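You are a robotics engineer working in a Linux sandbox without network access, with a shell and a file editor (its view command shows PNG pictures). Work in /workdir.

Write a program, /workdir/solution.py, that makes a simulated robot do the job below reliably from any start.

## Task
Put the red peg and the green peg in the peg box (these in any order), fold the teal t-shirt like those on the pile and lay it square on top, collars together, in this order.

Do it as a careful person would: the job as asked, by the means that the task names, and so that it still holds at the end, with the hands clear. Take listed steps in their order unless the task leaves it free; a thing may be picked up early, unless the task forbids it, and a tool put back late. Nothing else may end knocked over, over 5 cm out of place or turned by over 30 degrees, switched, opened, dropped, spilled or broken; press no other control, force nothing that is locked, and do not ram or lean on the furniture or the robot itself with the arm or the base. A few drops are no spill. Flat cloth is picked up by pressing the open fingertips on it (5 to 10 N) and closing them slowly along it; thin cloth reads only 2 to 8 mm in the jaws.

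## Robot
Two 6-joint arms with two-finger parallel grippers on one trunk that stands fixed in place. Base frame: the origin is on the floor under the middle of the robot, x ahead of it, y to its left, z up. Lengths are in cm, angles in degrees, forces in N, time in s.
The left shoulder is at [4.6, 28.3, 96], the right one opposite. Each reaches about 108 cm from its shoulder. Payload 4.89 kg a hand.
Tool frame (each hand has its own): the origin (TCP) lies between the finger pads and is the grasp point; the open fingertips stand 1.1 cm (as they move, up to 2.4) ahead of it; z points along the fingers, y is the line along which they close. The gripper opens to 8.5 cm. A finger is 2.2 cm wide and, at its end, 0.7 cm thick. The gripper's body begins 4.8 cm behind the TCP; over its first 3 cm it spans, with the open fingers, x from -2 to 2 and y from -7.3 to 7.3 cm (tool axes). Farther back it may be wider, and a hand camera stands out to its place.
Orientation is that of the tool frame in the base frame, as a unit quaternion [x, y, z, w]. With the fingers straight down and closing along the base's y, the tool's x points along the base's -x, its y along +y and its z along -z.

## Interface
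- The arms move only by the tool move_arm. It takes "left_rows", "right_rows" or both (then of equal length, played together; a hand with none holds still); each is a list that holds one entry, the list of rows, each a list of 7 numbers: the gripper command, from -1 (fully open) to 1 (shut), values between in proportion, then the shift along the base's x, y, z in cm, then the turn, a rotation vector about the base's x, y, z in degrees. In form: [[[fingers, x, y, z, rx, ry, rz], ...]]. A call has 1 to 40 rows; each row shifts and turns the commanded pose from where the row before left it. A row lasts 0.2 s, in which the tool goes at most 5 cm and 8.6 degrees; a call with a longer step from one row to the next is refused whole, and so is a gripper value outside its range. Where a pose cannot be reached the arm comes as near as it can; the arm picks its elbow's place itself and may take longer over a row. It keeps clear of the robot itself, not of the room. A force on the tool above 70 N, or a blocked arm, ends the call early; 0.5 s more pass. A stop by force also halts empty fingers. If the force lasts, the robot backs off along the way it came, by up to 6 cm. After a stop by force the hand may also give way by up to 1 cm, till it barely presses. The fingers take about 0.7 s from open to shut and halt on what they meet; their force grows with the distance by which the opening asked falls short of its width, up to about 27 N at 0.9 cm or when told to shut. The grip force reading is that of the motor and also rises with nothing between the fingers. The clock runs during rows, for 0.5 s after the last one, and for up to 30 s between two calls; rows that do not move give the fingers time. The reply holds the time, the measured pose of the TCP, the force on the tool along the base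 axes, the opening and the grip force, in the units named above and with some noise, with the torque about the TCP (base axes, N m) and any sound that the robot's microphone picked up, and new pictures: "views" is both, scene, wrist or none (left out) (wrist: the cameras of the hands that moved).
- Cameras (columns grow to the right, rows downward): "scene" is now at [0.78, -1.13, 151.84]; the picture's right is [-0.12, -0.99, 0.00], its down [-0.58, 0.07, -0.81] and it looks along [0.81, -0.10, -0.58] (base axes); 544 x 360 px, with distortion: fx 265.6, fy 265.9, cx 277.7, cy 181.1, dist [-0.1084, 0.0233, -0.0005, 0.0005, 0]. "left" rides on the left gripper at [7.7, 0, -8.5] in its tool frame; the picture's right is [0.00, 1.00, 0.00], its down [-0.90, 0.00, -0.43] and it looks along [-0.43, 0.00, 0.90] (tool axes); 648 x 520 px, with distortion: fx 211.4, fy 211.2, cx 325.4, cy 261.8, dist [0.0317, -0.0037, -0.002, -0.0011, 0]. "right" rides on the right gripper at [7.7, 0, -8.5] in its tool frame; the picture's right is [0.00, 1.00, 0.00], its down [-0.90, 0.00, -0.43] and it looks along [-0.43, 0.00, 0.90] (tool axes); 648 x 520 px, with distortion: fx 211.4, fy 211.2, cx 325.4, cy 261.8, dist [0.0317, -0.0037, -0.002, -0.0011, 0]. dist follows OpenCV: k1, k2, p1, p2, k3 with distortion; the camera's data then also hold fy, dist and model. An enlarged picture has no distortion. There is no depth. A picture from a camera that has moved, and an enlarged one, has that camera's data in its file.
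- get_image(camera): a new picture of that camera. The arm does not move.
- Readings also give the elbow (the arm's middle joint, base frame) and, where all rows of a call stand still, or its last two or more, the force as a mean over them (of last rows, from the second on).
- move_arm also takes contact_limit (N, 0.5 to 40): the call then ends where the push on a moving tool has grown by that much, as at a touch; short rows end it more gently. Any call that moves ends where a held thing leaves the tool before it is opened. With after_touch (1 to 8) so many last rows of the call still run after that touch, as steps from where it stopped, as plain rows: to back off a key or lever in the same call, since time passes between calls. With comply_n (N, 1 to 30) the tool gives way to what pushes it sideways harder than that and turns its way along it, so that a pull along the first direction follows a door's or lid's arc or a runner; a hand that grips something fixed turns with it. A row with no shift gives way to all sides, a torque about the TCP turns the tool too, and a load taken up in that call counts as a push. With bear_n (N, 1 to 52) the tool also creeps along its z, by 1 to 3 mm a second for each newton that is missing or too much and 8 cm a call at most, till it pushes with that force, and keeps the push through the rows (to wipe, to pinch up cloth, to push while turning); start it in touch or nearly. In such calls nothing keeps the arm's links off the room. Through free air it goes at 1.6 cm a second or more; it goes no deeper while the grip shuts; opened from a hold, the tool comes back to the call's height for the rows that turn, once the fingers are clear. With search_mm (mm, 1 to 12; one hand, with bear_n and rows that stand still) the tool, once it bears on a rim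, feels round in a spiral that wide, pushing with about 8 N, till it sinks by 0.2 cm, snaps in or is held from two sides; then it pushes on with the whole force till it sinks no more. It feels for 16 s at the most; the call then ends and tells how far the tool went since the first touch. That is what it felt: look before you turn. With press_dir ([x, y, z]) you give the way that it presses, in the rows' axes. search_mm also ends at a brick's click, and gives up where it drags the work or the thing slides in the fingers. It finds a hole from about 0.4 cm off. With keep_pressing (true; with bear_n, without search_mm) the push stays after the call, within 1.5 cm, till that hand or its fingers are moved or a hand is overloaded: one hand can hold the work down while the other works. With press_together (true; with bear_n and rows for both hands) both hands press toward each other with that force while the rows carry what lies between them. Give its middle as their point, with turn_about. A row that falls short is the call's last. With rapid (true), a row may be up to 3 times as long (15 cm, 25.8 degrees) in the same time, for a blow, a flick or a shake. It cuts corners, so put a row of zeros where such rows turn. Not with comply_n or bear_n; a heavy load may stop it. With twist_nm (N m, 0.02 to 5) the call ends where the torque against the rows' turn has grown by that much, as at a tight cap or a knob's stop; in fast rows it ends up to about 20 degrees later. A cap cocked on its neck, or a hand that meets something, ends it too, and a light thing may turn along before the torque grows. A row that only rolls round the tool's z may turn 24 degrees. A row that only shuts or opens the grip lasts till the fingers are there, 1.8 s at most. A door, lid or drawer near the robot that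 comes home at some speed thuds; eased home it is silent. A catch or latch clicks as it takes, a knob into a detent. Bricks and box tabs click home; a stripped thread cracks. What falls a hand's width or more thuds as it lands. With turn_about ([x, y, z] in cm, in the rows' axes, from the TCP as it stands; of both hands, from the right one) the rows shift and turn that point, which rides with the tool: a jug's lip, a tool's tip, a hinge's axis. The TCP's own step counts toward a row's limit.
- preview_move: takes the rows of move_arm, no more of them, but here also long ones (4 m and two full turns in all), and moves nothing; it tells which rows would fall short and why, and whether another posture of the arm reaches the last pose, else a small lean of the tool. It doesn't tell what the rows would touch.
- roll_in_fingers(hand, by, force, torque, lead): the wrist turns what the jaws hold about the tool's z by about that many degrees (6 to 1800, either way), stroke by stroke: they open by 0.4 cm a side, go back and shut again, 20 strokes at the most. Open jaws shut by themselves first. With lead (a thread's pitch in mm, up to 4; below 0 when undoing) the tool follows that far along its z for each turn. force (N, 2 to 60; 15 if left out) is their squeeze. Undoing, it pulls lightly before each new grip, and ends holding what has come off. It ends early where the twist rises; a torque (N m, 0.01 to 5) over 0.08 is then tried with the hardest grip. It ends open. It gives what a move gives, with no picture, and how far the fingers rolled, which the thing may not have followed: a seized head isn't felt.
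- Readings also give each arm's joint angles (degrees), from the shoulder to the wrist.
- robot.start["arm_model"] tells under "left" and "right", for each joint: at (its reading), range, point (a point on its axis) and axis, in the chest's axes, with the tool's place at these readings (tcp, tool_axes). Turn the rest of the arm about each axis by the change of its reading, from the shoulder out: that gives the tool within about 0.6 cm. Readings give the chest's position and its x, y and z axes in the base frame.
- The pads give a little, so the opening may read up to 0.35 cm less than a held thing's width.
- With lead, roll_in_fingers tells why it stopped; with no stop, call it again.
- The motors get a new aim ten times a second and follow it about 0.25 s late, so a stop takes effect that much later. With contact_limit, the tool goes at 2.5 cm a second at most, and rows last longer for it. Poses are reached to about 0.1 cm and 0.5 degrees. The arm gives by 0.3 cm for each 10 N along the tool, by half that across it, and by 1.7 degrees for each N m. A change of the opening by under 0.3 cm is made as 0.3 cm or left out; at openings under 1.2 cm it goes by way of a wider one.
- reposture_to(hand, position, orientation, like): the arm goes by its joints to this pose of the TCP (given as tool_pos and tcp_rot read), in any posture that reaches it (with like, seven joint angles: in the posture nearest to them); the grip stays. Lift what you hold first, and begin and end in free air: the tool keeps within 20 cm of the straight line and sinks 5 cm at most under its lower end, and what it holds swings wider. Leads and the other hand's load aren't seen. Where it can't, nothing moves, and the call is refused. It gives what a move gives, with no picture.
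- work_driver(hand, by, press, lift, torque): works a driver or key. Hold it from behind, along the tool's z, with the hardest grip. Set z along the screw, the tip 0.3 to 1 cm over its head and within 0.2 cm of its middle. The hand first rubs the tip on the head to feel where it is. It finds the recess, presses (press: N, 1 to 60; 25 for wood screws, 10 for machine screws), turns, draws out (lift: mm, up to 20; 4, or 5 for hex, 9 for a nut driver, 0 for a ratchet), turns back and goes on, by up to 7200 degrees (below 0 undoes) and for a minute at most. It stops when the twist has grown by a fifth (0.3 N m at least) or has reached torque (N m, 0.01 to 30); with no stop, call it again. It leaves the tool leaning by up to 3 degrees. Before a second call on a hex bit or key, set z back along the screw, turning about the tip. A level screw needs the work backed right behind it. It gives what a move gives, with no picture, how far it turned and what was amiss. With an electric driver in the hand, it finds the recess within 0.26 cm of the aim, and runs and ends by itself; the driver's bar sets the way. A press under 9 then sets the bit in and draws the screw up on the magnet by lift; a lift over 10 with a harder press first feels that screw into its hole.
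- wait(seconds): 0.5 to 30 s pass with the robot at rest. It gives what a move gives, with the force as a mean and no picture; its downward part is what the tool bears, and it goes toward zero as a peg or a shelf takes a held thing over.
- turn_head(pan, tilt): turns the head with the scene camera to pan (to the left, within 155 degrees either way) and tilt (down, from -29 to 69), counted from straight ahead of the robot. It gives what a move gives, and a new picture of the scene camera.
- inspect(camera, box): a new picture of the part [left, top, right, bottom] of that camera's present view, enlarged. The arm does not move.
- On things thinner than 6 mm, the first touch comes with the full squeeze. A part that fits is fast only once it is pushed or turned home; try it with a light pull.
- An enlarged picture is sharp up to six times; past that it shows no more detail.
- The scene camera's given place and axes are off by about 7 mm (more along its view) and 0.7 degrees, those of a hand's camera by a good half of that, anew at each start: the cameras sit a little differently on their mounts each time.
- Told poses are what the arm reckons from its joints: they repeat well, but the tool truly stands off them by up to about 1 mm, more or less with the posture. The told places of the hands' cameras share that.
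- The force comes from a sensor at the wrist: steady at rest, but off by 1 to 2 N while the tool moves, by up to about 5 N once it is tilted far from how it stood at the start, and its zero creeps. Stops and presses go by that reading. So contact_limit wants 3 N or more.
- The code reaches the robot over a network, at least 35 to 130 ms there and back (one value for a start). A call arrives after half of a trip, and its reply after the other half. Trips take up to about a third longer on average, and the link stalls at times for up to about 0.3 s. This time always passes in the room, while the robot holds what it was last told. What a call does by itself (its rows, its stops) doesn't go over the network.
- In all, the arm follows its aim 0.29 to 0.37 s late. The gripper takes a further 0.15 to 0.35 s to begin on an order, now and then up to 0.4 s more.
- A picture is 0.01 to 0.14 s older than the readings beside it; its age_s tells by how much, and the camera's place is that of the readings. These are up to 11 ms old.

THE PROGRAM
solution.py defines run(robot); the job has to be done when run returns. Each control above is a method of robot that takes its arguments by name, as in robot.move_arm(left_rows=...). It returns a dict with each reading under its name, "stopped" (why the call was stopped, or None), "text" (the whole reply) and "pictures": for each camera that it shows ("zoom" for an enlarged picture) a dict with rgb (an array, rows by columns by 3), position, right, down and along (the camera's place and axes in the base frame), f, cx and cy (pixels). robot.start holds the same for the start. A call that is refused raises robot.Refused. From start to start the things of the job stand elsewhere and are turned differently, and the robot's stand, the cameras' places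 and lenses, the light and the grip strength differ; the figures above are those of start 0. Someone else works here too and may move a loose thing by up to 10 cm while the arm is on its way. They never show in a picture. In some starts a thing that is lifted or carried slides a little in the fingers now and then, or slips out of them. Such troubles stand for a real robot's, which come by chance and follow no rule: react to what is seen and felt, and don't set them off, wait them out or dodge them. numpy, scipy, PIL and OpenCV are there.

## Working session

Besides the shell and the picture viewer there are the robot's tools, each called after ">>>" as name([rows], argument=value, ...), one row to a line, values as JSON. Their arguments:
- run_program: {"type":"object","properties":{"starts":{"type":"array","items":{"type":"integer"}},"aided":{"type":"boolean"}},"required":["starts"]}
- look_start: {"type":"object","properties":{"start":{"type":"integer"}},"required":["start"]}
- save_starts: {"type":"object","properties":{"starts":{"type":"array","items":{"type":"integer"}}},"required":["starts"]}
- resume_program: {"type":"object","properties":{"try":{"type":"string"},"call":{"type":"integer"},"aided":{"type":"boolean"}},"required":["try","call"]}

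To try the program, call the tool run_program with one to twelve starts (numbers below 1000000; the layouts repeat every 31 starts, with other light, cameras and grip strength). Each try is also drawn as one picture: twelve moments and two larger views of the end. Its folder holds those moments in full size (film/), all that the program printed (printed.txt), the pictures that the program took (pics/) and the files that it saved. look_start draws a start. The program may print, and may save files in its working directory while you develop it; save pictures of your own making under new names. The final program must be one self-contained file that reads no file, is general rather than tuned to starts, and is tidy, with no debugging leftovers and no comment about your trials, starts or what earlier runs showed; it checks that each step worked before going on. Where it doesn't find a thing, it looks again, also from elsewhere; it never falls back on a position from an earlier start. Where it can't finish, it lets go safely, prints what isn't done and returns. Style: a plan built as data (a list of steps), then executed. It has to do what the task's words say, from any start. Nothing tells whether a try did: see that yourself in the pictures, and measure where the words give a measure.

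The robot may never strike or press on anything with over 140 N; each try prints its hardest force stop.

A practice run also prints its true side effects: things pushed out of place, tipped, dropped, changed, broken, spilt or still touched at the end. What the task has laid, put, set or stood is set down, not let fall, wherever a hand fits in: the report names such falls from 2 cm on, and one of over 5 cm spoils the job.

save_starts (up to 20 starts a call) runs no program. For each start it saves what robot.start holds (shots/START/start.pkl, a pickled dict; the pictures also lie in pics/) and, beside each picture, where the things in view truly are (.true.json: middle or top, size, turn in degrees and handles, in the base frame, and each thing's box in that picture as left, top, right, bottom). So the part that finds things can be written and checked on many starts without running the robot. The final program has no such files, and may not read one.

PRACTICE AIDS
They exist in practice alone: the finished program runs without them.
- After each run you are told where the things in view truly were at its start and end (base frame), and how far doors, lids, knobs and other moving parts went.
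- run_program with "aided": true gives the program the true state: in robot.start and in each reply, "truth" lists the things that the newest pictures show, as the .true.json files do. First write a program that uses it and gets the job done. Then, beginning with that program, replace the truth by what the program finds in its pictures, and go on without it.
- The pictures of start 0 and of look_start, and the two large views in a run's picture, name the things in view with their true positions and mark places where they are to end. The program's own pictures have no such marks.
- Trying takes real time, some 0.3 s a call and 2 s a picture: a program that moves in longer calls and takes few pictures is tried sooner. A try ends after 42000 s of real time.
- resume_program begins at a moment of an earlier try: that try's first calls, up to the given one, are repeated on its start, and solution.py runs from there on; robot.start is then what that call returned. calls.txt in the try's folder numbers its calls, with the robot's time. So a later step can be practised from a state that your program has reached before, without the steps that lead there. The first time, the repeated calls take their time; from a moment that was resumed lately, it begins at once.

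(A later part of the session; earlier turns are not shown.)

```bash
cd /workdir/dev; sed -n 420,880p p3_job.py
```

```text
            if least_tilt(lambda lean: listed(pair(goal, 11, self.pile_height + 2, 15, 0, lean)), 14, 26):
                break
        self.pile_fetched = True
        self.slide_pile(goal)

    def clear_pile(self):
        """Lift a spoilt shirt off or away from the pile, and slide the pile aside again."""
        arms, lane = self.arms, self.lane
        top, blob = self.look_at_lane(9, 40, -12)
        if (np.abs(self.pile.local(top.grid[blob])) < vec(self.pile.length, self.pile.width) / 2 + 1).all(1).any():
            spot = self.above(top.grid.reshape(-1, 2)[ndimage.distance_transform_edt(blob).argmax()], self.pile_height + 7)
            hand = nearest_hand(spot)
            rot = stretched(hand, self.above(spot, 0), tool(outward(hand, spot)))
            self.travel(self.alone(hand, (spot, rot, 4.0)), self.pile_height + 10)
            self.pinch({hand: (level(spot, self.touch(hand, self.pile_height + 9) - 0.1), rot)}, 4.0, 0)
            arms.move({hand: (self.above(spot, 45),)}, {hand: (lane.at(20, 6, 48), tool(lane.az - 60 * SIDE[hand]))}, pause(2))
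            self.let_go()
        self.rider = None
        self.slide_pile(self.pile_aside)
        self.pile_fetched = False

    def restore_pile(self):
        """Push the pile back by its sides, with the fingers spread so that it keeps its direction."""
        home = self.pile_home
        if home is None:
            return
        for attempt in range(8):
            pile = self.pile = self.track_pile(self.pile)
            if gap(pile.origin, home.origin) < 1.2 + 0.3 * attempt and abs(wrap(home.az - pile.az)) < 5 + attempt:
                return
            ways = pushes(pile, home)
            if not ways:
                raise Trouble('the pile is out of reach')
            push = min(ways, key=lambda way: way.cost + 3 * min(then.cost for then in [way] + pushes(way.end, home)))
            hand, (tip, rot) = push.hand, push.path[0]
            self.travel(self.alone(hand, (tip + 3 * UP, rot, 7.5)), clear=15)
            self.pile = push.end
            self.arms.move({hand: push.path[0]}, *[{hand: pose, 'step': 1.5} for pose in push.path[1:3]], pause(),
                           {hand: push.path[3]})
        raise Trouble('the pile is not back in its place')

    # ------------------------------------------------------------ handling cloth

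    def press(self, spots, opening, clear=10.0):
        """Press the open fingertips on the cloth at {hand: (point, rot)}."""
        arms = self.arms
        low = {hand: (point + (0.05 + corner_drop(rot)) * UP, rot, opening) for hand, (point, rot) in spots.items()}
        goals = {hand: (tip + 2.2 * UP, rot, opening) for hand, (tip, rot, _) in low.items()}
        self.travel(self.alone(*next(iter(goals.items()))) if len(goals) == 1 else goals, clear)
        free = {hand: arms.bearing(hand) for hand in spots}
        arms.move(dict(low, rows=2), pause(2))
        for _ in range(2):
            lacking = {hand: CLOTH_PRESS + free[hand] - arms.bearing(hand) for hand in spots}
            if max(map(abs, lacking.values())) < 2:
                break
            arms.move({hand: (arms.tip(hand) - np.clip(lack / ARM_STIFFNESS, -0.5, 0.3) * UP,)
                       for hand, lack in lacking.items()}, pause())

    def pinch(self, spots, opening=3.2, clear=10.0):
        """Close the pressed fingertips along the cloth and lift a little.  If a hand has nothing, all let go."""
        arms = self.arms
        self.press(spots, opening, clear)
        tips = {hand: arms.tip(hand) for hand in spots}
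        arms.move(jaws(0, spots, 4), pause(), {hand: (tip + 1.5 * UP,) for hand, tip in tips.items()}, pause())
        if not all(arms.holds(hand) for hand in spots):
            arms.move({hand: (tip + 0.5 * UP,) for hand, tip in tips.items()}, jaws(opening + 1.5, spots, 2), pause())
            raise Miss('a hand caught no cloth')

    def check_hold(self, hands=HANDS):
        if not all(self.arms.holds(hand) for hand in hands):
            raise Trouble('a hand has no cloth')

    def let_go(self):
        """Set down on the table whatever the hands hold, and open them."""
        arms = self.arms
        holding = [hand for hand in HANDS if arms.holds(hand)]
        try:
            if holding and self.lane:
                middle = self.lane.local(np.mean([arms.tip(hand) for hand in holding], 0))
                spots = {hand: self.lane.local(arms.tip(hand)) - middle for hand in holding}
                height = max(arms.tip(hand)[2] for hand in holding) - self.z
                ahead, left = max(middle[0], 24 if height > 12 else 6), np.clip(middle[1], -12, 12)
                for up in (max(height, 8), 3):
                    arms.move({hand: (self.lane.at(ahead + a, left + 0.7 * b, up), tool(self.lane.az - 60 * SIDE[hand]))
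                               for hand, (a, b) in spots.items()}, feel=None if up > 3 else 8)
        except Trouble:
            pass
        shut = [hand for hand in HANDS if arms.width(hand) < 2.8]
        if shut:
            arms.move(jaws(5.5, shut, 2), pause(2))

    def corner(self, hand, top, blob, direction):
        """The corner of the shirt that lies farthest in a direction, within a hand's reach, and where it points."""
        points = top.grid[blob]
        points = points[self.table.local(points)[:, 0] > 1]
        points = points[np.linalg.norm(points - arm_base(hand)[:2], axis=1) < 103]
        if not len(points):
            raise Trouble('the shirt is out of reach')
        extent = points @ direction[:2]
        corner = points[extent > extent.max() - 0.5].mean(0)
        return corner, azimuth(corner - points[np.linalg.norm(points - corner, axis=1) < 6].mean(0))

    def take_corner(self, hand, top, blob, direction, bite):
        corner, out = self.corner(hand, top, blob, direction)
        spot = self.above(corner, 0) - (bite - 1.6) * heading(out)
        rot = upright(hand, [spot], out + 90)
        self.pinch({hand: (spot, stretched(hand, spot, tool(natural_yaw(hand, spot, out + 90))) if rot is None else rot)},
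                   clear=11)

    def over_the_edge(self, width, left=0.0):
        """Keys that hang the held shirt before the table and draw it up over the edge, which smooths it."""
        lane = self.lane.moved(0, left)
        return [pair(lane, ahead, up, width) for ahead, up in ((-6, 30), (-4, 16), (6, 9), (24, 8))]

    def trail(self, hand):
        """Hang the shirt from a hand and trail it over the table; the other hand takes its lowest corner."""
        arms, lane, side = self.arms, self.lane, SIDE[hand]
        rot = tool(lane.az - 60 * side)
        arms.move({hand: (self.above(arms.tip(hand), max(arms.tip(hand)[2] - self.z, 18)),)},
                  {hand: (lane.at(15, -6 * side, 62), rot), 'step': 6}, pause(3),
                  {hand: (lane.at(15, -8 * side, 56),)}, {hand: (lane.at(15, 22 * side, 35), rot), 'step': 3.5}, pause())
        self.check_hold([hand])
        end = lane.at(14, -7 * side)
        top = Top(self.view(end - 2 * side * lane.y, 22, 0, 0, OTHER[hand], lane.az), end, self.z + 0.5, 30)
        blob = max(top.blobs(top.cleaned(top.teal, 0.4), 30, 1e4), key=np.sum, default=None)
        if blob is None:
            raise Trouble('cannot see the trailing corner')
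        self.take_corner(OTHER[hand], top, blob, -side * lane.y, 2.3)

    def take_loose_end(self):
        """Get a corner of the shirt into the left hand, at once or as the right hand trails it."""
        lane, (hand, bearing) = self.lane, self.loose_end
        direction = heading(lane.az + bearing)
        left = lane.local(self.places['shirt'] + 4 * direction)[1]
        self.take_corner(hand, *self.look_at_lane(10, 36, left), direction, 2.8 + self.deeper)
        self.loose_end = ('right', -135)
        if hand == 'right':
            self.trail('right')
            self.arms.move({'left': (lane.at(14, 8, 20),), 'right': (lane.at(15, -18, 28),)},
                           {'left': (lane.at(15, 8, 42),), 'right': (lane.at(15, -14, 22),)}, jaws(7, ['right'], 2), pause(3))
            self.travel({'right': self.parked('right')})

    def lay_stretched(self):
        """Stretch the shirt between the hands and draw it onto the table; the left hand keeps its hold."""
        arms, lane, span = self.arms, self.lane, SLEEVE_SPAN
        arms.move({'right': (lane.at(14, -10, 20),), 'left': (lane.at(14, 24, 42),)},
                  pair(lane, 10, 42, span - 8), pair(lane, 2, 37, span), pause())
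        self.check_hold()
        arms.move(*self.over_the_edge(span, -1), {'left': (lane.at(39, 23, 1.5),), 'right': (lane.at(39, 23 - span, 9),)},
                  {'right': (lane.at(39, -20, 2),)})
        self.check_hold()
        arms.move(jaws(4.5, ['right'], 2), pause())

    def see_hem(self):
        """The view of the lane, and the hem's frame if it lies free and flat on the robot's side."""
        top, blob = self.look_at_lane(9, 40)
        guesses = [Frame(point, az) for point in top.contour(blob)[::4] for az in self.lane.az + np.arange(144, 217, 6)]
        hem, misfit = top.fit(blob, [hem_line(BODY_HALF_WIDTH, 14, 0)], guesses, self.z)
        return top, blob, hem if misfit < 0.45 and abs(wrap(hem.az - self.lane.az - 180)) < 28 else None

    def spread(self):
        """Lay the shirt face up between its sleeves.  Held by a sleeve and the hem, it shows the other sleeve."""
        if self.pile_fetched:
            self.clear_pile()
        self.take_loose_end()
        self.trail('left')
        for exchanged in (False, True):
            self.lay_stretched()
            top, blob, hem = self.see_hem()
            near_right = heading(self.lane.az - 135)
            corner = self.corner('right', top, blob, near_right)[0]
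            if hem or exchanged or abs(gap(corner, self.arms.tip('left')) - SLEEVE_SPAN - 1) > 5:
                break
            self.take_corner('right', top, blob, near_right, 2.3)
        self.arms.move(jaws(5.5, ['left'], 2), pause(2))
        if hem is None:
            self.loose_end = ('left', 135)
            raise Trouble('the shirt does not lie flat')
        chest = np.linalg.norm(top.grid - hem.at(-PRINT_FROM_HEM)[:2], axis=-1) < 9
        if top.area(blob & top.red & chest) < 1.5:
            self.loose_end = ('right', 135)
            raise Trouble('the shirt lies face down')

    def turn_over(self):
        """Take the shirt by its hem and draw it onto the table again, face down, as far as the hands can work."""
        arms, lane, (bite, opening, inset) = self.arms, self.lane, EDGE_PINCH
        hem, width = self.see_hem()[2], 2 * (BODY_HALF_WIDTH - inset)
        if hem is None:
            raise Trouble('the hem does not lie free')
        self.pinch(pair(hem.moved(0, 0, 180), bite + self.deeper - opening / 2, 0, width), opening)
        width += 0.5
        far = min(SHIRT_LENGTH - 1, reach(lane, width / 2, 40), reach(lane, 3, 39) + SHIRT_LENGTH - CORNER_HOLD - 1)
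        tilt = least_tilt(lambda t: listed(pair(lane, far, 2.5, width, t)), most=38)
        tilt = 38 if tilt is None else tilt
        arms.move({hand: (self.above(arms.tip(hand), 8),) for hand in HANDS}, pair(lane, 14, 30, width),
                  pair(lane, 12, 50, width), dict(pair(lane, -6, 50, width), step=3), pause(2))
        self.check_hold()
        arms.move(*self.over_the_edge(width), dict(pair(lane, far - 6, 4, width, tilt), step=4),
                  dict(pair(lane, far, 2.2, width, tilt), step=2))
        self.check_hold()
        arms.move(opened(pair(lane, far - 1, 4.4, width, tilt), 7.5), pause(2), dict(pair(lane, far - 1, 12, width, tilt), step=3))
        self.loose_end = ('right', -45)
        self.shirt = lane.moved(far + 1.5 - SHIRT_LENGTH)
        if self.fit_shirt(lambda length: [hem_line(BODY_HALF_WIDTH, 22)]) > 0.6:
            raise Trouble('the shirt does not lie flat')
        self.sleeves = {side: self.edge_at(side, SLEEVE_HOLD) for side in (1, -1)}

    # ------------------------------------------------------------ folding

    def fit_shirt(self, lines=None):
        """See the face-down shirt and note its outline.  Fits lines(its length) to it; gives their misfit."""
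        top, blob = self.look_at_lane(9, 40)
        misfit = 0.0
        if lines:
            length = np.clip(np.ptp(self.shirt.local(top.grid[blob])[:, 0]) - 0.5, SHIRT_LENGTH - 3.5, SHIRT_LENGTH)
            guesses = [self.shirt.moved(ahead, left, angle) for ahead in (-2, 0, 2) for left in (-2, 0, 2) for angle in (-4, 0, 4)]
            self.shirt, misfit = top.fit(blob, lines(length), guesses, self.z)
        self.outline = self.shirt.local(top.grid[blob])
        t, s = np.moveaxis(self.shirt.local(top.grid), -1, 0)
        body = (t > 5) & (t < SHIRT_LENGTH - 5) & (np.abs(s) < 7) & top.seen & (self.lane.local(top.grid)[..., 0] > 1)
        if top.area(body & ~blob) > 30 or abs(wrap(self.shirt.az - self.lane.az)) > 12:
            raise Trouble('the shirt does not lie flat')
        return misfit

    def fit_strip(self, sides):
        """Fit the collar, the narrowed hem and that much of the sides."""
        half = self.fold_width / 2 - 0.6
        return self.fit_shirt(lambda length: [collar_line(half - 0.5), hem_line(half, sides, length)])

    def edge_at(self, side, t):
        across = side * self.outline[np.abs(self.outline[:, 0] - t) < 1.1, 1]
        return np.percentile(across, 99) if len(across) else 0.0

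    def fold_in(self, side, t, slack=0.0):
        """Pinch the shirt's edge at t and lay it over the line of the side fold; slack is cloth gathered in a pleat."""
        shirt, edge, (bite, opening, _) = self.shirt, self.edge_at(side, t), EDGE_PINCH
        line, inward = min(self.fold_width / 2 - FOLD_MARGIN, edge - 3.7), -side * shirt.y
        for along in np.arange(t, t - 8, -0.5):
            spot = shirt.at(along, side * (edge - bite + opening / 2))
            end = shirt.at(along - slack / 2, side * (2 * line - edge - slack + bite), 2)
            ways = [(hand, upright(hand, [spot], shirt.az, most=36)) for hand in sorted(HANDS, key=lambda h: gap(spot, arm_base(h)))]
            ways = [(hand, rot, stretched(hand, end + 2 * inward - 0.5 * UP, rot)) for hand, rot in ways if rot is not None]
            ways = [way for way in ways if slant(way[2]) < 42.5]
            if ways:
                break
        else:
            raise Trouble("the shirt's side is out of reach")
        hand, rot, laying = ways[0]
        try:
            self.pinch({hand: (spot, rot)}, opening)
        except Miss:
            return
        hinge, out = level((spot + end) / 2, self.z), level((spot - end) / 2, 0)
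        radius = np.linalg.norm(out)
        arc = [hinge + a * out + (b * radius + 1) * UP for a, b in ((0.9, 0.55), (0.1, 0.85), (-0.6, 0.55))]
        end = self.above(end, 1.2 + corner_drop(laying))
        self.arms.move(*[{hand: (tip, rot), 'step': 4} for tip in arc], {hand: (end, laying), 'step': 3},
                       {hand: (end + 0.5 * inward, laying, 4.2), 'rows': 2}, pause(2), {hand: (end + 2 * inward, laying)})

    def fold_hem_corners(self):
        for attempt in range(4):
            wide = [side for side in (1, -1) if self.edge_at(side, CORNER_HOLD + 1) > self.fold_width / 2 + 2.2]
            if not wide:
                return
            if attempt < 3:
                for side in wide:
                    self.fold_in(side, CORNER_HOLD)
                self.fit_shirt()
        raise Trouble('a corner of the hem is not turned in')

    def slide_on(self):
        """Press on the shirt with both hands and slide it on, till its collar lies on the table."""
        for attempt in range(3):
            shirt = self.shirt
            distance = 1.0 - self.lane.local(shirt.origin)[0]
            if distance < 1.3 + attempt:
                return
            for t in np.arange(CORNER_HOLD - 3, 20, -1):
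                rots = {hand: upright(hand, [shirt.at(t + distance, 7 * SIDE[hand])], shirt.az) for hand in HANDS}
                if all(rot is not None for rot in rots.values()):
                    break
            else:
                raise Trouble('the shirt is out of reach')
            self.press({hand: (shirt.at(t, 7 * SIDE[hand]), rot) for hand, rot in rots.items()}, 3.2)
            self.arms.move(dict({hand: (self.arms.tip(hand) + distance * shirt.x,) for hand in HANDS}, step=1.5), pause())
            self.shirt = shirt.moved(distance)
            self.fit_strip(3)
        raise Trouble('the shirt does not slide')

    def fold_sleeves(self):
        for side in (1, -1):
            self.fold_in(side, SLEEVE_HOLD, np.clip(self.sleeves[side] - self.edge_at(side, SLEEVE_HOLD), 0, 3.5))
        for attempt in range(5):
            misfit = self.fit_strip(42)
            edge, side, t = max((self.edge_at(side, t), side, t) for side in (1, -1) for t in np.arange(4.0, CORNER_HOLD - 6))
            if edge < self.fold_width / 2 + 1.6 + 0.2 * attempt or attempt == 4:
                break
            self.fold_in(side, t)
        if misfit > 0.9:
            raise Trouble('the sides are not folded straight')

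    def lying_cloth(self, hand, frame):
        """The cloth that lies about a frame, as points in it, seen by a hand that holds the rest of it up."""
        top = Top(self.picture(hand), frame.origin, frame.origin[2] + 0.6, 24)
        return frame.local(top.grid[top.cleaned(top.teal, 0.5)])

    def release(self, end, key):
        """Open the hands over the cloth's held end, so that it falls forward, and stroke it flat."""
        self.check_hold()
        self.arms.move(opened(key(end, 2.5, 2.4), 7.0), pause(2))
        self.arms.move(dict(key(end, 6.5, 2.0), step=1.5))

    def lay_collar(self, end, free, key):
        """Carry the held collar end over onto the hem, till the hands are at this frame, and let go."""
        arc = [dict(key(end, (a - 1) * free, b * free + 1.5), step=step)
               for a, b, step in ((0.05, 0.85, 4.9), (0.6, 0.62, 4.9), (0.9, 0.22, 4.9), (1.0, 0.05, 2))]
        self.arms.move(*arc, pause())
        self.release(end, key)

    def fold_half(self):
        """Draw the strip nearer by its collar end, and turn that end over onto the hem."""
        half = self.fold_width / 2 - 0.6
        self.fit_strip(42)
        strip, (bite, opening, inset) = self.shirt, COLLAR_PINCH
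        left, right = (np.clip(self.edge_at(side, 5), half - 2, half + 1) for side in (1, -1))
        width = left + right - 2 * inset
        depth = collar_depth(width / 2) + bite + self.deeper
        self.pinch(pair(strip.moved(0, (left - right) / 2), depth - opening / 2, 0, width, 0, 14), opening)

        def key(frame, ahead, up):
            return pair(frame, ahead, up, width + 0.6, 0, 14)

        edge = strip.moved(-self.lane.local(strip.origin)[0])
        self.arms.move(dict(key(edge, 6, 8), step=3), dict(key(edge, -1, 15), step=3), dict(key(edge, -5, 18), step=2), pause())
        self.check_hold()
        hem = edge.moved(SHIRT_LENGTH - 19.5)
        points = self.lying_cloth('left', hem)
        ends = [points[np.abs(points[:, 1] - left) < 0.6, 0].max(initial=-6) for left in range(-6, 7, 2)]
        hem = hem.moved(np.clip(np.median(ends), -6, 6))
        self.lay_collar(hem.moved(COLLAR_LEAD - depth), self.fold_length - depth - 0.5, key)
        self.packet = Rect(hem.at(-self.fold_length / 2), hem.az, self.fold_length, self.fold_width)
        self.measure_packet()

    def measure_packet(self):
        """See the folded shirt where it was laid, and check its size and its corners."""
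        like = Rect(self.packet.origin, self.packet.az, self.fold_length, self.fold_width)
        height = like.origin[2] - self.z
        top = Top(self.view(like.origin, height + 26, -2, az=like.az), like.origin, like.origin[2] + 1.3, 30)
        blob = see_shirt(top, folded=True)
        packet, excess = (None, None) if blob is None else see_packet(top, blob, like)
        if packet is None:
            raise Trouble('cannot see the folded shirt')
        self.packet, self.outline = packet, packet.local(top.grid[blob])
        self.places['shirt'] = level(packet.origin, self.z)
        if height > 0:
            line = self.pile.local(top.contour(blob)[::6])
            clockwise = np.sum(line[:-1, 0] * line[1:, 1] - line[:-1, 1] * line[1:, 0]) < 0
            self.rider = list(line if clockwise else line[::-1])
        if max(abs(packet.length - like.length), abs(packet.width - like.width)) > 2.4 or excess > 2.0:
            raise Trouble('the fold is not square')

    def layer_left(self, grip, back, width):
        """Whether cloth still lies beyond one of the hands, which have gone that far back from their grip."""
        for hand in HANDS:
            ahead, left = self.lying_cloth(hand, grip.moved(-back, SIDE[hand] * width / 2)).T
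            if ((ahead > 2.8) & (np.abs(left) < 6)).sum() > 64:
                return True
        return False

    def stack(self):
        """Take the folded shirt by its collar end, through all layers, and lay it on the pile."""
        self.measure_packet()
        arms, packet, (bite, opening, inset) = self.arms, self.packet, PACKET_PINCH
        left, right = (self.edge_at(side, packet.length / 2 - bite) for side in (1, -1))
        middle, width = np.clip((left - right) / 2, -1.5, 1.5), np.clip(left + right - 2 * inset, 13, 15)
        far = np.mean([self.outline[np.abs(self.outline[:, 1] - middle - side * width / 2) < 0.6, 0].max(initial=0)
                       for side in (1, -1)])
        bite, opening = bite + self.deeper, opening + self.deeper
        hang = packet.length / 2 + far - bite

        def key(frame, ahead, up, apart=0.6, dip=0.0):
            poses = {}
            for hand in HANDS:
                lean = least_tilt(lambda lean: [(hand, *pair(frame, 3, 2, width, -dip, lean)[hand])], 14) or 34
                poses[hand] = pair(frame, ahead, up, width + apart, -dip, lean)[hand]
            return poses

        grip = packet.moved(far - bite, middle)
        self.pinch(key(grip, opening / 2, 0, 0, PACKET_DIP), opening, self.pile_height + 6)
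        arms.move(dict(key(grip, -3, 7.5), step=2.5), pause(2))
        self.check_hold()
        if self.layer_left(grip, 3, width):
            arms.move(dict(key(grip, 0.7, 2.2), step=2), pause())
            self.release(grip.moved(0.7), key)
            raise Miss('the hands missed a layer')
        top = self.pile.moved(far - bite + 1.2, middle)
        top.origin[2] += self.pile_height
        drape = [(-hang - 3, hang - 3, 3), (-hang + 2, hang - 4, 3), (-0.5 * hang, 0.62 * hang, 3), (-4, 5, 3), (0, 2.2, 1.5)]
        arms.move(dict(key(grip, -9, hang - 2), step=4), key(grip, -13, top.origin[2] - grip.origin[2] + hang + 4),
                  dict(key(top, -hang - 3, hang + 4), step=4), pause(2))
        self.check_hold()
        arms.move(*[dict(key(top, ahead, up), step=step) for ahead, up, step in drape], pause())
        self.release(top, key)
        self.packet = packet.placed(top.at(bite - far - 0.7, -middle), top.az)
        self.check_stack()

    def check_stack(self):
        pile = self.pile
        self.measure_packet()
        wanted = Rect(pile.at(0.5), pile.az, self.fold_length, self.fold_width)
        if np.abs(pile.local(self.packet.corners()) - pile.local(wanted.corners())).max() > 2.2:
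            raise Miss('the shirt is not square on the pile')


Step = namedtuple('Step', 'name action arguments tries again_from tidying', defaults=((), 2, None, False))

PLAN = [
    Step('look over the table', Job.survey),
    Step('put the red peg in the box', Job.stow_peg, ('red',)),
    Step('put the green peg in the box', Job.stow_peg, ('green',)),
    Step('make room for folding', Job.make_room),
    Step('spread the shirt', Job.spread, tries=10),
    Step('turn it face down', Job.turn_over, tries=6, again_from=Job.spread),
    Step('turn the corners of its hem in', Job.fold_hem_corners, tries=3, again_from=Job.spread),
    Step('slide it fully onto the table', Job.slide_on, tries=3, again_from=Job.spread),
    Step('turn its sleeves in', Job.fold_sleeves, tries=3, again_from=Job.spread),
    Step('fold it in half', Job.fold_half, tries=5, again_from=Job.spread),
    Step('bring the pile within reach', Job.fetch_pile),
    Step('lay the shirt on the pile', Job.stack, tries=8, again_from=Job.spread),
    Step('push the pile back', Job.restore_pile, tidying=True),
    Step('put the box back', Job.restore_box, tidying=True),
    Step('take the hands clear', Job.park, tidying=True),
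]


def run(robot):
    job, failures, undone, index = Job(robot), Counter(), [], 0
    while index < len(PLAN):
        step = PLAN[index]
        index += 1
        if undone and not step.tidying:
            undone.append(step.name)
            continue
        try:
            step.action(job, *step.arguments)
            job.misses = 0
        except (Trouble, robot.Refused) as trouble:
            print(f'{step.name}: {trouble}')
            failures[step.name] += 1
            try:
                job.let_go()
            except (Trouble, robot.Refused):
                pass
            job.misses = job.misses + 1 if isinstance(trouble, Miss) and job.misses < 3 else 0
            if failures[step.name] >= step.tries:
                undone.append(step.name)
            elif job.misses or not step.again_from:
                index -= 1
            else:
                index = [other.action for other in PLAN].index(step.again_from)
    print('Not done: ' + '; '.join(undone) if undone else 'Done.')
```

```bash
cd /workdir/dev; cat p2_vision.py; cat hooks.py; cat k.py; cat v1.py; cat mockall.sh
```

```text
# ---------------------------------------------------------------- pictures

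def project(picture, points):
    shift = points - np.asarray(picture['position'])
    depth = shift @ np.asarray(picture['along'])
    x, y = (shift @ np.asarray(picture[axis]) / np.maximum(depth, 1e-3) for axis in ('right', 'down'))
    r2 = np.minimum(x * x + y * y, 10)
    if picture.get('dist') is not None:
        k1, k2, p1, p2, k3 = picture['dist']
        gain = 1 + k1 * r2 + k2 * r2 ** 2 + k3 * r2 ** 3
        x, y = (x * gain + 2 * p1 * x * y + p2 * (r2 + 2 * x * x),
                y * gain + p1 * (r2 + 2 * y * y) + 2 * p2 * x * y)
    pixels = np.stack([picture['f'] * x + picture['cx'], picture.get('fy', picture['f']) * y + picture['cy']], -1)
    pixels[(depth <= 0) | (r2 > 4.5)] = -1000
    return pixels.astype(np.float32)


def see_mount(picture, tcp, rot):
    """How far a hand's camera sits off its given place, in tool axes, by the dark pads of the open fingers."""
    light = cv2.GaussianBlur(np.log(picture['rgb'].max(-1).astype(np.float32) + 10), (0, 0), 0.8)
    points, normals = sampled([PAD_OUTLINE], 0.2)
    probes = np.array([np.vstack([np.insert(points + out * normals, 1, side * 4.265, axis=1) for side in (1, -1)])
                       for out in (0.12, -0.12)])

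    def contrast(shifts):
        pixels = project(picture, tcp + (probes - shifts[..., None, None, :]) @ rot.as_matrix().T)
        values = ndimage.map_coordinates(light, [pixels[..., 1], pixels[..., 0]], order=1)
        return np.tanh(2 * (values[..., 0, :] - values[..., 1, :])).mean(-1)

    shifts = np.mgrid[-1.2:1.21:0.15, -1.05:1.06:0.15, -1.8:1.81:0.2].reshape(3, -1).T
    start = shifts[contrast(shifts).argmax()]
    best = optimize.minimize(lambda shift: -contrast(shift), start, method='Nelder-Mead',
                             options={'xatol': 0.01, 'initial_simplex': start + 0.1 * np.eye(4, 3)})
    return best.x if -best.fun > 0.75 else None


def chroma(rgb):
    logs = np.log(rgb.astype(np.float32) + 4)
    return np.stack([logs[..., 0] - logs[..., 1], logs[..., 2] - logs[..., 1], logs[..., 1]], -1)


def disc(radius):
    size = 2 * int(round(radius)) + 1
    return cv2.getStructuringElement(cv2.MORPH_ELLIPSE, (size, size))


class Top:
    """A picture redrawn from above at one height, and sorted into colours measured against the table's."""

    def __init__(self, picture, centre, z, half=45, scale=4):
        self.scale, self.z, self.eye = scale, z, np.asarray(picture['position'])
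        self.corner = vec(centre[0], centre[1]) - half + 0.5 / scale
        steps = np.arange(int(2 * half * scale)) / scale
        self.grid = np.stack(np.meshgrid(self.corner[0] + steps, self.corner[1] + steps, indexing='ij'), -1)
        pixels = project(picture, np.dstack([self.grid, np.full(self.grid.shape[:2], z)]))
        rgb = cv2.GaussianBlur(np.ascontiguousarray(picture['rgb']), (3, 3), 0.7)
        inside = ((pixels > 1) & (pixels < vec(rgb.shape[1], rgb.shape[0]) - 2)).all(-1)
        inside[[0, -1]] = inside[:, [0, -1]] = False
        sample = chroma(rgb[::4, ::4]).reshape(-1, 3)
        wood = sample[(np.abs(sample[:, :2] - WOOD) < 0.12).all(-1)]
        wood = np.median(wood, 0) if len(wood) > 50 else vec(*WOOD, 4.8)
        a, b, light = np.moveaxis(chroma(cv2.remap(rgb, pixels, None, cv2.INTER_LINEAR)) - wood, -1, 0)
        grey = (a > -0.42) & (a < -0.09) & (b > 0.17) & (b < 0.6)
        self.seen = inside & ~self.grown(self.cleaned(grey & (light < -0.95), 0.5), 0.8)
        self.table = inside & (np.abs(a) < 0.12) & (np.abs(b) < 0.14)
        self.blue = inside & (a < -0.3) & (b > 0.66)
        self.teal = inside & (a < -0.4) & (b > 0.2) & (b < 0.66) & (b < 0.1 - 0.85 * a) & (light > -1.3)
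        self.red = inside & (a > 0.28) & (b > -0.15)
        self.green = inside & (a < -0.33) & (b < 0.12)
        self.white = inside & grey & (light > -0.5)

    def grown(self, mask, radius):
        return cv2.dilate(mask.astype(np.uint8), disc(radius * self.scale)) > 0

    def cleaned(self, mask, radius):
        return cv2.morphologyEx(mask.astype(np.uint8), cv2.MORPH_OPEN, disc(radius * self.scale)) > 0

    def closed(self, mask, radius):
        return ndimage.binary_fill_holes(~self.cleaned(~mask, radius))

    def hull(self, blob):
        corners = cv2.convexHull(cv2.findNonZero(blob.astype(np.uint8)))
        return cv2.fillConvexPoly(np.zeros(blob.shape, np.uint8), corners, 1) > 0

    def area(self, mask):
        return mask.sum() / self.scale ** 2

    def blobs(self, mask, least, most):
        labels, _ = ndimage.label(mask)
        areas = np.bincount(labels.ravel()) / self.scale ** 2
        return [labels == i for i in np.argsort(-areas) if i and least <= areas[i] <= most][:12]

    def rim_share(self, blob, mask):
        rim = self.grown(blob, 2.2) & ~self.grown(blob, 1.0) & self.seen
        return mask[rim].mean() if rim.any() else 0.0

    def contour(self, blob):
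        line = max(cv2.findContours(blob.astype(np.uint8), cv2.RETR_EXTERNAL, cv2.CHAIN_APPROX_NONE)[0], key=len)
        return line[:, 0, ::-1] / self.scale + self.corner

    def rect(self, blob, z):
        (x, y), (length, width), az = cv2.minAreaRect(self.contour(blob).astype(np.float32))
        return Rect((x, y, z), az, length + 1 / self.scale, width + 1 / self.scale)

    def read(self, field, points):
        cells = (points - self.corner) * self.scale
        return ndimage.map_coordinates(field, [cells[..., 0], cells[..., 1]], order=1, mode='nearest')

    def fit(self, blob, lines, guesses, z, usable=None):
        """Lay lines (the blob on their right) on the blob's edge; gives their frame and the mean misfit."""
        inward = ndimage.distance_transform_edt(blob) - ndimage.distance_transform_edt(~blob) - blob + 0.5
        inward /= self.scale
        weight = (self.seen if usable is None else self.seen & usable).astype(float)
        points, normals = sampled(lines)
        offsets = vec(0, 1.5, -1.5)[:, None]
        probes = points + offsets[..., None] * normals

        def misfit(poses):
            x, y, angle = (poses[..., i, None, None] for i in range(3))
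            cos, sin = np.cos(angle / 15), np.sin(angle / 15)
            places = np.stack([x + cos * probes[..., 0] - sin * probes[..., 1],
                               y + sin * probes[..., 0] + cos * probes[..., 1]], -1)
            errors = np.minimum(np.abs(self.read(inward, places) - 0.9 * offsets), 1.5)
            counts = self.read(weight, places)
            hidden = 1 - counts.mean((-1, -2))
            return (errors * counts).mean((-1, -2)) + 0.4 * hidden + 3 * np.maximum(hidden - 0.45, 0)

        starts = np.array([[*guess.origin[:2], 15 * np.radians(guess.az)] for guess in guesses])
        simplex = np.vstack([np.zeros(3), 0.8 * np.eye(3)])
        best = min((optimize.minimize(misfit, start, method='Nelder-Mead',
                                      options={'xatol': 0.05, 'fatol': 0.003, 'initial_simplex': start + simplex})
                    for start in starts[np.argsort(misfit(starts))[:5]]), key=lambda result: result.fun)
        return Frame((*best.x[:2], z), wrap(np.degrees(best.x[2] / 15))), float(best.fun)


def sampled(lines, spacing=1.0):
    """Evenly spaced points along lines, and the normals to their right."""
    points, normals = [], []
    for start, end in (leg for line in lines for leg in zip(np.array(line[:-1]), np.array(line[1:]))):
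        length = np.linalg.norm(end - start)
        count = max(int(round(length / spacing)), 1)
        points += [start + (end - start) * (i + 0.5) / count for i in range(count)]
        normals += [vec(end[1] - start[1], start[0] - end[0]) / length] * count
    return np.array(points), np.array(normals)


def rect_line(rect):
    a, b = rect.length / 2, rect.width / 2
    return [(-a, -b), (-a, b), (a, b), (a, -b), (-a, -b)]


def collar_depth(s):
    return np.interp(abs(s), list(COLLAR_PROFILE), list(COLLAR_PROFILE.values()))


def collar_line(half_width):
    return [(collar_depth(s), s) for s in np.linspace(-half_width, half_width, 21)]


def hem_line(half_width, sides, t=SHIRT_LENGTH):
    """The hem at t, and that much of both sides."""
    return [(t - sides, half_width), (t, half_width), (t, -half_width), (t - sides, -half_width)]


def see_shirt(top, folded=False):
    cloth = top.cleaned(top.teal, 0.5)
    blobs = [blob for blob in top.blobs(cloth, 60, 6000) if top.rim_share(blob, top.table | top.white) > 0.4]
    blobs.sort(key=lambda blob: top.rim_share(blob, top.table) < 0.25)
    if not blobs:
        return None
    if folded:
        return top.hull(blobs[0])
    print_patch = top.grown(top.red, 0.6) & top.closed(blobs[0], 5) & ~top.table
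    return ndimage.binary_fill_holes(blobs[0] | print_patch)


def see_packet(top, blob, like):
    """The folded shirt's rectangle by the middles of its edges, and how far anything stands out of that."""
    rect, contour = top.rect(blob, like.origin[2]).facing(like.az), top.contour(blob)
    for _ in range(3):
        points, half = rect.local(contour), vec(rect.length, rect.width) / 2
        edges, slopes = np.zeros((2, 2)), []
        for axis in (0, 1):
            for end, side in enumerate((-1, 1)):
                edge = points[(np.abs(points[:, 1 - axis]) < 0.7 * half[1 - axis]) & (side * points[:, axis] > 0)]
                if len(edge) < 10:
                    return None, None
                slope, edges[end, axis] = np.polyfit(edge[:, 1 - axis], edge[:, axis], 1)
                slopes.append(slope if axis else -slope)
        rect = Rect(rect.at(*edges.mean(0)), rect.az + np.degrees(np.mean(slopes)), *(edges[1] - edges[0]))
    return rect, float((np.abs(rect.local(contour)) - vec(rect.length, rect.width) / 2).max())


def see_box(top, z):
    blobs = [blob for blob in top.blobs(top.closed(top.blue, 0.7), 70, 330) if top.rim_share(blob, top.table) > 0.4]
    return top.rect(blobs[0], z) if blobs else None


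def see_pile(top, z):
    """The top shirt of the pile, pointing from its print to its collar."""
    for blob in top.blobs(top.cleaned(top.closed(top.cleaned(top.white, 0.4) | top.red, 0.6), 2), 280, 800):
        if top.rim_share(blob, top.table) > 0.3 and top.area(blob & top.red) > 5:
            rect = top.rect(blob, z)
            return rect.facing(azimuth(rect.origin[:2] - top.grid[blob & top.red].mean(0)))
    return None


def see_peg(top, colour, z):
    found = []
    for blob in top.blobs(~top.cleaned(~getattr(top, colour), 0.4), 2.5, 32):
        points = top.grid[blob]
        axis = np.linalg.eigh(np.cov(points.T))[1][:, 1]
        spans = Frame(points.mean(0), azimuth(axis)).local(points)
        (near, right), (far, left) = np.percentile(spans, [1, 99], axis=0)
        bare = top.rim_share(blob, top.table | top.blue | top.green | top.red)
        if 4 < far - near < 11 and left - right < 5 and top.rim_share(blob, top.white) < 0.25:
            middle = points.mean(0) + axis * (near + far) / 2
            found.append((bare - 0.1 * abs(far - near - 7), Frame((*middle, z), azimuth(axis))))
    return max(found, key=lambda item: item[0])[1] if found else None


def see_edge(top, near):
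    """The table's edge on the robot's side, as a frame abreast of a point on the table, facing inward."""
    table = max(top.blobs(top.cleaned(top.closed(top.table, 0.8), 1), 500, 1e5), key=np.sum, default=None)
    if table is None:
        return None
    points = top.contour(table)
    points = points[top.read(top.grown(~top.seen, 1.5).astype(float), points) == 0] - near[:2]
    best = (0, None, None)
    for az in azimuth(near) + np.arange(-70, 70, 0.5):
        depths = points @ heading(az)[:2]
        counts, bins = np.histogram(depths, np.arange(-60, -2, 0.5))
        counts = counts[1:] + counts[:-1]
        if counts.max() > best[0]:
            best = (counts.max(), az, np.abs(depths - bins[counts.argmax() + 1]) < 0.7)
    if best[0] < 25 * top.scale:
        return None
    inliers = points[best[2]]
    az = best[1] + wrap(azimuth(np.linalg.eigh(np.cov(inliers.T))[1][:, 0]) - best[1], 180)
    return Frame(level(near, top.z) + heading(az) * (inliers.mean(0) @ heading(az)[:2]), az)


# ================= development wrapper =================
import sys, time, pickle, traceback
_LOG = open('log.txt', 'w')
def log(*a): _LOG.write(' '.join(map(str, a)) + '\n'); _LOG.flush()
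def _r(x, n=1): return str(np.round(np.asarray(x, float), n).tolist()).replace(' ', '')
def _s(v):
    if isinstance(v, Rect): return 'R(%s,%.0f,%.1fx%.1f)' % (_r(v.origin[:2]), v.az, v.length, v.width)
    if isinstance(v, Frame): return 'F(%s,%.0f)' % (_r(v.origin[:2]), v.az)
    if isinstance(v, (float, np.floating)): return '%.2f' % v
    if isinstance(v, tuple): return '(' + ','.join(_s(x) for x in v) + ')'
    if isinstance(v, np.ndarray): return _r(v) if v.size < 7 else '.'
    return str(v) if v is None or isinstance(v, (str, int, bool)) else '.'
_SKIP = ('move', 'travel', 'picture', 'view', 'f', 'call', '<lambda>', 'run', '_run', '<module>', 'look_at_lane', 'look')
def _where():
    f, names = sys._getframe(2), []
    while f and f.f_code.co_name != '_main':
        if f.f_globals is globals(): names.append(f.f_code.co_name)
        f = f.f_back
    keep = [n for n in names if n not in _SKIP]
    return '.'.join(keep[:2][::-1]) + ('~' if 'travel' in names else '')
class Proxy:
    def __init__(s, robot): s.r = robot; s.start = robot.start; s.Refused = robot.Refused; s.n = 0; s.t0 = time.time(); s.truth = {}; s.scene = robot.start['pictures'].get('scene')
    def __getattr__(s, name):
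        def call(**kw):
            w = _where(); s.n += 1; r = getattr(s.r, name)(**kw); hs = [h for h in HANDS if h + '_rows' in kw]
            for t in r.get('truth') or []:
                if t['name'] != 'folded t-shirt' or t['centre'][2] > 78.5: s.truth[t['name']] = t
            if hs and (not w.endswith('~') or r['stopped']):
                log(s.n, w, 'n%d t%.1f r%d' % (len(kw[hs[0] + '_rows'][0]), r['clock'], time.time() - s.t0),
                    *['%s%s F%s o%.2f' % (h[0], _r(r[h + '_tool_pos']), _r(r[h + '_wrist_force'], 0), r[h + '_opening']) for h in hs],
                    (r['stopped'] or '')[:100], [l[:160] for l in r['text'].split('\n') if 'short' in l or 'reach' in l or 'sound' in l] or '')
            for cam, p in (r.get('pictures') or {}).items():
                if cam == 'scene': s.scene = p
                nm = '%03d_%s' % (s.n, w.split('.')[-1].replace('~', '')); p = dict(p, truth=r.get('truth')); pickle.dump(p, open(nm + '.pkl', 'wb'))
                t = [t for t in r.get('truth') or [] if 'teal' in t['name']]
                log(s.n, 'PIC', nm, cam, 't%.1f' % r.get('clock', 0), *([_r(t[0]['own_corners']), _r(t[0]['neck']), t[0]['top_z'], _r(t[0]['corners']) if 'packet' in nm else ''] if t and CLOTH[0] else []))
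            if hs and w in HANDPICS:
                for cam in HANDS:
                    s.n += 1; pickle.dump(s.r.get_image(camera=cam)['pictures'][cam], open('%03d_h%s_%s.pkl' % (s.n, cam[0], w.split('.')[-1]), 'wb'))
            if hs and CLOTH[0] and ZOOM[0] and not w.endswith('~') and w.split('.')[-1] not in NOZOOM and r[hs[0] + '_opening'] < 5:
                zs = max(r[h + '_tool_pos'][2] for h in hs) - 74; job = JOB[0]
                look(s, job.lane.at(18, -12 if 'stack' in w else 0, 4 if zs < 25 else 18), 62 if zs < 25 else 80, w.split('.')[-1])
            return r
        return call
CLOTH = [False]; VAR = {}; HANDPICS = []
def _watch(cls, name, after=None, before=None):
    g = getattr(cls, name)
    def f(self, *a, **k):
        if before: before(self, *a)
        v = g(self, *a, **k)
        if after: after(self, v, *a)
        return v
    setattr(cls, name, f)
def _err(job, thing, v):
    t = job.robot.truth.get({'box': 'peg box', 'pile': 'folded t-shirt', 'red': 'red peg', 'green': 'green peg'}.get(thing))
    if t and v: return 'err %s %.0f tilt %s z %s' % (_r(v.origin[:2] - t['centre'][:2]), wrap(v.az - t['yaw'], 90), t['tilt'], t['centre'][2])
    return ''
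def look(px, centre, size, nm):
    p = px.scene; c = project(p, np.array([centre]))[0]; d = size * p['f'] / np.linalg.norm(centre - p['position'])
    r = px.r.inspect(camera='scene', box=[int(max(c[0] - d * .6, 0)), int(max(c[1] - d * .5, 0)), int(min(c[0] + d * .6, 543)), int(min(c[1] + d * .5, 359))])
    px.n += 1; nm = '%03d_z_%s' % (px.n, nm); pickle.dump(dict(list(r['pictures'].values())[0], truth=r.get('truth')), open(nm + '.pkl', 'wb'))
    t = [t for t in r.get('truth') or [] if 'teal' in t['name']]
    log(px.n, 'ZOOM', *([_r(t[0]['own_corners']), _r(t[0]['neck']), t[0]['top_z']] if t else []))
JOB = []; ZOOM = [True]; NOZOOM = ('pinch', 'press', 'touch', 'slide_pile', 'restore_pile', 'move_box')
_watch(Job, 'detect', lambda j, v, thing, p, *a: log('   see', thing, _s(v), _err(j, thing, v)) if len(a) < 3 or a[1] < 60 or not v else None)
_watch(Job, 'track_pile', lambda j, v, *a: log('   track', _s(v), _err(j, 'pile', v)))
_watch(Top, 'fit', lambda j, v, *a: log('   fit', _s(v)))
_watch(Job, 'touch', lambda j, v, *a: log('   touch', _s(v)))
_watch(Job, 'survey', lambda j, v: log('   table', _s(j.table), _s(j.table_span), _s(j.z)))
_watch(Job, 'make_room', lambda j, v: log('   lane', _s(j.lane), _s(reach(j.lane, 4)), _s((j.fold_length, j.fold_width))))
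_see_packet = see_packet
def see_packet(*a):
    v = _see_packet(*a); log('   packet', _s(v)); return v
_watch(Job, 'fold_in', None, lambda j, *a: log('   fold_in', _s(a), 'edge', _s(j.edge_at(*a[:2]))))
_watch(Job, 'fit_strip', lambda j, v, *a: log('   widths', [(t, round(float(j.edge_at(1, t)), 1), round(float(j.edge_at(-1, t)), 1)) for t in (5, 12, 19, 25, 32, 44)]))
_watch(Job, 'layer_left', lambda j, v, *a: log('   layer_left', v))
_watch(Job, 'take_loose_end', None, lambda j: log('   loose_end', j.loose_end))
_see_mount = see_mount
def see_mount(*a):
    v = _see_mount(*a); log('   mount', _s(v)); return v
_watch(Job, 'spread', None, lambda j: CLOTH.__setitem__(0, True))
_print = print
def print(*a): log('PRINT', *a); _print(*a)
_run = run
def _main(robot):
    robot = Proxy(robot); setup(robot)
    for i, st in enumerate(PLAN):
        def f(job, *a, st=st):
            JOB[:] = [job]; log('STEP', st.name, 'call', robot.n); pickle.dump({k: (('F', v.__dict__) if isinstance(v, Frame) else v) for k, v in job.__dict__.items() if k not in ('robot', 'arms')} | {'_opening': job.arms.opening}, open('state%03d.st' % robot.n, 'wb'))
            return getattr(Job, st.action.__name__ if st.action.__name__ != 'f' else '', st.action)(job, *a)
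        f.orig = st.action; PLAN[i] = st._replace(action=f)
    for i, st in enumerate(PLAN):
        if st.again_from: PLAN[i] = st._replace(again_from=[s.action for s in PLAN if s.action.orig is st.again_from][0])
    try: _run(robot)
    except Exception as e: log(traceback.format_exc()); _print('CRASH', repr(e))
def run(robot): _main(robot)
def setup(robot): pass
def which(robot, keys):
    p = np.array(robot.start['left_tool_pos'] + robot.start['right_tool_pos'] + list(robot.start['pictures']['scene']['position']))
    return min(keys, key=lambda n: np.abs(p - keys[n]).sum())
def few_tries(n=1):
    for i, st in enumerate(PLAN):
        if st.action.__name__ in ('turn_over', 'fold_hem_corners', 'slide_on', 'fold_sleeves', 'fold_half'): PLAN[i] = st._replace(tries=n)
def lenient(*names):
    for name in names:
        def f(self, *a, g=getattr(Job, name), name=name):
            try: return g(self, *a)
            except Trouble as e:
                if 'hand has no' in str(e) or isinstance(e, Miss): raise
                print('(ignored)', name, e)
        setattr(Job, name, f)
KEYS = {0: [56.3, 23.4, 105.8, 63.7, -29.8, 106.7, 0.8, -1.1, 151.8], 1: [67.7, 19.9, 99.8, 51.8, -21.4, 105.8, 0.2, -1.2, 150.7], 2: [40.7, 44.6, 100.7, 47.4, 0.3, 110.5, -0.0, 3.0, 151.0], 3: [49.1, 53.9, 104.8, 55.7, -6.3, 109.3, 0.2, 2.3, 151.0], 4: [63.2, 22.7, 104.2, 65.7, -25.2, 102.5, 0.3, -0.3, 150.7], 5: [62.2, 18.6, 102.3, 64.6, -25.2, 100.9, 0.4, 0.3, 150.8], 6: [65.3, 31.5, 107.0, 51.0, -23.2, 106.2, 0.6, -0.0, 151.1], 7: [60.2, 23.1, 101.9, 67.3, -32.5, 99.8, 0.4, 0.4, 150.8], 8: [62.7, 50.5, 100.7, 60.6, -12.3, 100.7, 0.0, 2.2, 150.7], 9: [48.1, 39.6, 108.8, 55.8, -5.8, 101.0, -0.1, 2.6, 150.6], 10: [53.3, 42.5, 102.8, 55.8, -5.1, 103.8, 0.2, 1.3, 150.7], 11: [54.6, 12.6, 104.8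, 52.7, -43.1, 105.9, 0.2, -1.6, 150.8], 12: [48.3, 36.7, 108.8, 55.9, -2.1, 103.2, -0.2, 3.0, 150.7], 13: [63.5, 7.9, 100.8, 50.7, -44.2, 109.2, 0.2, -2.1, 150.9], 14: [60.8, 24.6, 105.1, 64.6, -38.6, 102.9, 0.5, -1.3, 151.3], 15: [53.2, 17.8, 108.0, 63.4, -36.8, 104.1, 0.4, -0.4, 150.9], 16: [62.5, 46.7, 101.1, 55.9, -4.8, 101.5, 0.0, 2.3, 150.7], 17: [44.4, 40.7, 104.3, 54.9, -11.3, 108.0, -0.5, 3.2, 150.2], 18: [60.0, 36.5, 108.6, 63.6, -23.7, 107.3, 0.9, -1.7, 152.4], 19: [54.4, 13.5, 104.7, 50.2, -39.1, 101.6, 0.4, -1.8, 151.2], 20: [64.7, 42.0, 102.8, 54.4, -13.3, 110.2, 0.0, 2.0, 150.5], 21: [60.2, 50.2, 103.4, 55.1, -10.2, 99.9, -0.4, 2.6, 150.2], 22: [55.1, 10.2, 101.7, 47.7, -49.6, 105.6, 0.1, -2.2, 150.8], 23: [58.7, 26.2, 107.7, 52.9, -18.4, 104.0, 0.4, 0.5, 150.8], 24: [42.6, 41.8, 105.0, 56.0, -2.9, 102.2, -0.1, 2.7, 150.8], 25: [51.0, 48.4, 104.8, 47.2, 4.6, 108.7, -0.5, 3.5, 150.6], 26: [51.9, 32.8, 106.0, 63.2, -19.1, 109.8, 0.1, 1.9, 150.6], 27: [57.1, 44.5, 102.4, 55.7, -6.1, 103.9, -0.0, 2.3, 150.6], 28: [63.6, 13.9, 105.7, 64.9, -45.4, 108.8, 0.5, -2.3, 151.8], 29: [44.1, 42.2, 106.2, 56.0, -0.7, 109.6, -0.8, 4.2, 150.6], 30: [55.9, 49.4, 107.3, 55.9, -3.8, 109.0, -0.3, 2.8, 150.5]}
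def setup(robot):
    global SLEEVE_HOLD
    n = which(robot, KEYS); lenient('fold_sleeves', 'measure_packet', 'check_stack')
    SLEEVE_HOLD = 17.5 if n in (0, 5, 16) else 15.0
    V = [(3.8, 5.2, 0), (3.8, 5.2, 5), (3.0, 4.4, 0), (4.5, 6.0, 0), (3.0, 4.4, 5)]; k0 = [0, 2, 5, 9, 13, 16, n].index(n); log('start', n, SLEEVE_HOLD)
    stack, left, spread, count = Job.stack, Job.layer_left, Job.spread, Counter()
    def new_left(self, *a):
        real = left(self, *a); self.lying_cloth('right', self.packet) if real else 0
        return real or count['stack'] < 3
    def new_stack(self):
        global PACKET_PINCH, PACKET_DIP
        count['stack'] += 1; b, o, PACKET_DIP = V[(k0 + count['stack'] - 1) % 5] if count['stack'] < 4 else V[0]
        if count['stack'] < 5: self.misses = 0
        PACKET_PINCH = Pinch(b, o, 2.8); log('   VARIANT', b, o, PACKET_DIP); stack(self)
        count['after'] = 1; raise Trouble('forced restart')
    def new_spread(self):
        count['spread'] += 1; count['again'] += count['after']
        if count['again'] > 2 or count['spread'] > 4: raise SystemError('enough')
        spread(self)
        if count['after']: raise SystemError('spread again worked')
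    new_stack.__name__ = 'stack'; new_spread.__name__ = 'spread'
    Job.stack, Job.layer_left, Job.spread = new_stack, new_left, new_spread
#!/bin/bash
cd /workdir/dev; L=${@:-$(seq 0 30)}; A=(); B=(); i=0; for n in $L; do if ((i++%2)); then A+=($n); else B+=($n); fi; done
(MD=mock OMP_NUM_THREADS=1 python3 mock.py ${A[@]} > ../tmp/m1.txt 2>&1 &  MD=mock2 OMP_NUM_THREADS=1 python3 mock.py ${B[@]} > ../tmp/m2.txt 2>&1; wait); cat ../tmp/m1.txt ../tmp/m2.txt | sort -n | cut -c1-260
```

```bash
cd /workdir; ls; ls runs | tail -12; R=$(ls -d runs/*016*16* | head -1); echo $R; sed -n '/turn it face down/,/STEP spread/p' $R/log.txt | head -40 | cut -c1-260; cat dev/sh2.py
```

```text
dev
pics
runs
shots
solution.py
start0
tmp
015_start0
015_start11
015_start2
015_start3
015_start4
015_start5
016_start0
016_start13
016_start16
016_start2
016_start5
016_start9
runs/016_start16
STEP turn it face down call 79
81 PIC 081_see_hem left t0.0 [[61.5,22.0,74.9],[63.8,-13.2,75.2],[98.8,-14.2,77.6],[98.5,30.2,74.3]] [88.7,5.9,74.2] 78.5 
   fit (F([61.9,4.1],-176),0.27)
83 pinch.press n4 t126.6 r1066 l[61.9,19.6,76.5] F[-1.0,0.0,3.0] o3.67 r[63.9,-11.2,76.4] F[-1.0,0.0,4.0] o3.75  
84 pinch.press n2 t127.7 r1083 l[62.0,19.6,76.4] F[-0.0,0.0,6.0] o3.73 r[63.9,-11.1,76.4] F[-0.0,0.0,5.0] o3.75  
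85 turn_over.pinch n7 t135.8 r1220 l[61.9,19.6,77.9] F[1.0,-1.0,-1.0] o0.15 r[64.0,-11.2,78.0] F[-0.0,0.0,-0.0] o0.20  
86 turn_over n21 t140.7 r1292 l[51.9,23.7,126.5] F[1.0,-1.0,-0.0] o0.15 r[52.0,-7.6,126.4] F[0.0,0.0,0.0] o0.20  
87 ZOOM [[51.3,25.3,124.6],[51.5,-9.2,124.8],[50.7,-11.5,86.2],[51.6,27.9,85.0]] [52.5,7.9,76.6] 125.4
88 turn_over n24 t146.3 r1384 l[102.6,23.8,78.3] F[-1.0,0.0,-1.0] o0.15 r[102.8,-7.5,78.3] F[-2.0,0.0,-1.0] o0.20  
89 ZOOM [[103.8,25.6,76.4],[102.9,-9.3,76.9],[68.3,-12.7,75.9],[65.6,21.0,75.8]] [57.3,8.1,74.2] 77.4
90 turn_over n8 t148.7 r1442 l[102.3,23.8,87.1] F[-1.0,1.0,-2.0] o7.47 r[102.4,-7.4,87.1] F[-1.0,0.0,-2.0] o7.55  
92 PIC 092_fit_shirt left t0.0 [[93.6,-16.1,75.0],[66.1,-29.4,77.9],[59.5,-15.0,75.9],[73.8,14.2,75.8]] [59.8,8.6,74.2] 81.1 
   fit (F([41.2,-17.6],20),0.74)
PRINT turn it face down: the shirt does not lie flat
STEP spread the shirt call 92
import sys,glob,re,os
from cam import *
# usage: sh2.py run starts regex first last [w]   (k-th pictures whose names match)
run=sys.argv[1]; starts=sys.argv[2].split(','); rx=sys.argv[3]; ks=eval('['+sys.argv[4].replace(':','*range(',1).replace(':',',')+(')' if ':' in sys.argv[4] else '')+']') if sys.argv[4][0]==':' else eval('['+sys.argv[4]+']'); W=int(sys.argv[5]) if len(sys.argv)>5 else 300; H=int(W*.8); tiles=[]
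for s in starts:
    fs=[f for f in sorted(glob.glob(f'../runs/{run}_start{s}/*.pkl')) if re.search(rx,os.path.basename(f))]
    for k in ks:
        try: im=cv2.resize(pickle.load(open(fs[k],'rb'))['rgb'],(W,H),interpolation=cv2.INTER_AREA); n=os.path.basename(fs[k])[:-4]
        except Exception: im=np.zeros((H,W,3),np.uint8); n=''
        im=im.copy(); cv2.putText(im,s+' '+n,(2,12),0,.42,(255,255,0),1); tiles.append(im)
C=int(sys.argv[6]) if len(sys.argv)>6 else len(ks); tiles+=[tiles[0]*0]*(-len(tiles)%C)
save('a',np.vstack([np.hstack(tiles[i:i+C]) for i in range(0,len(tiles),C)]))
```

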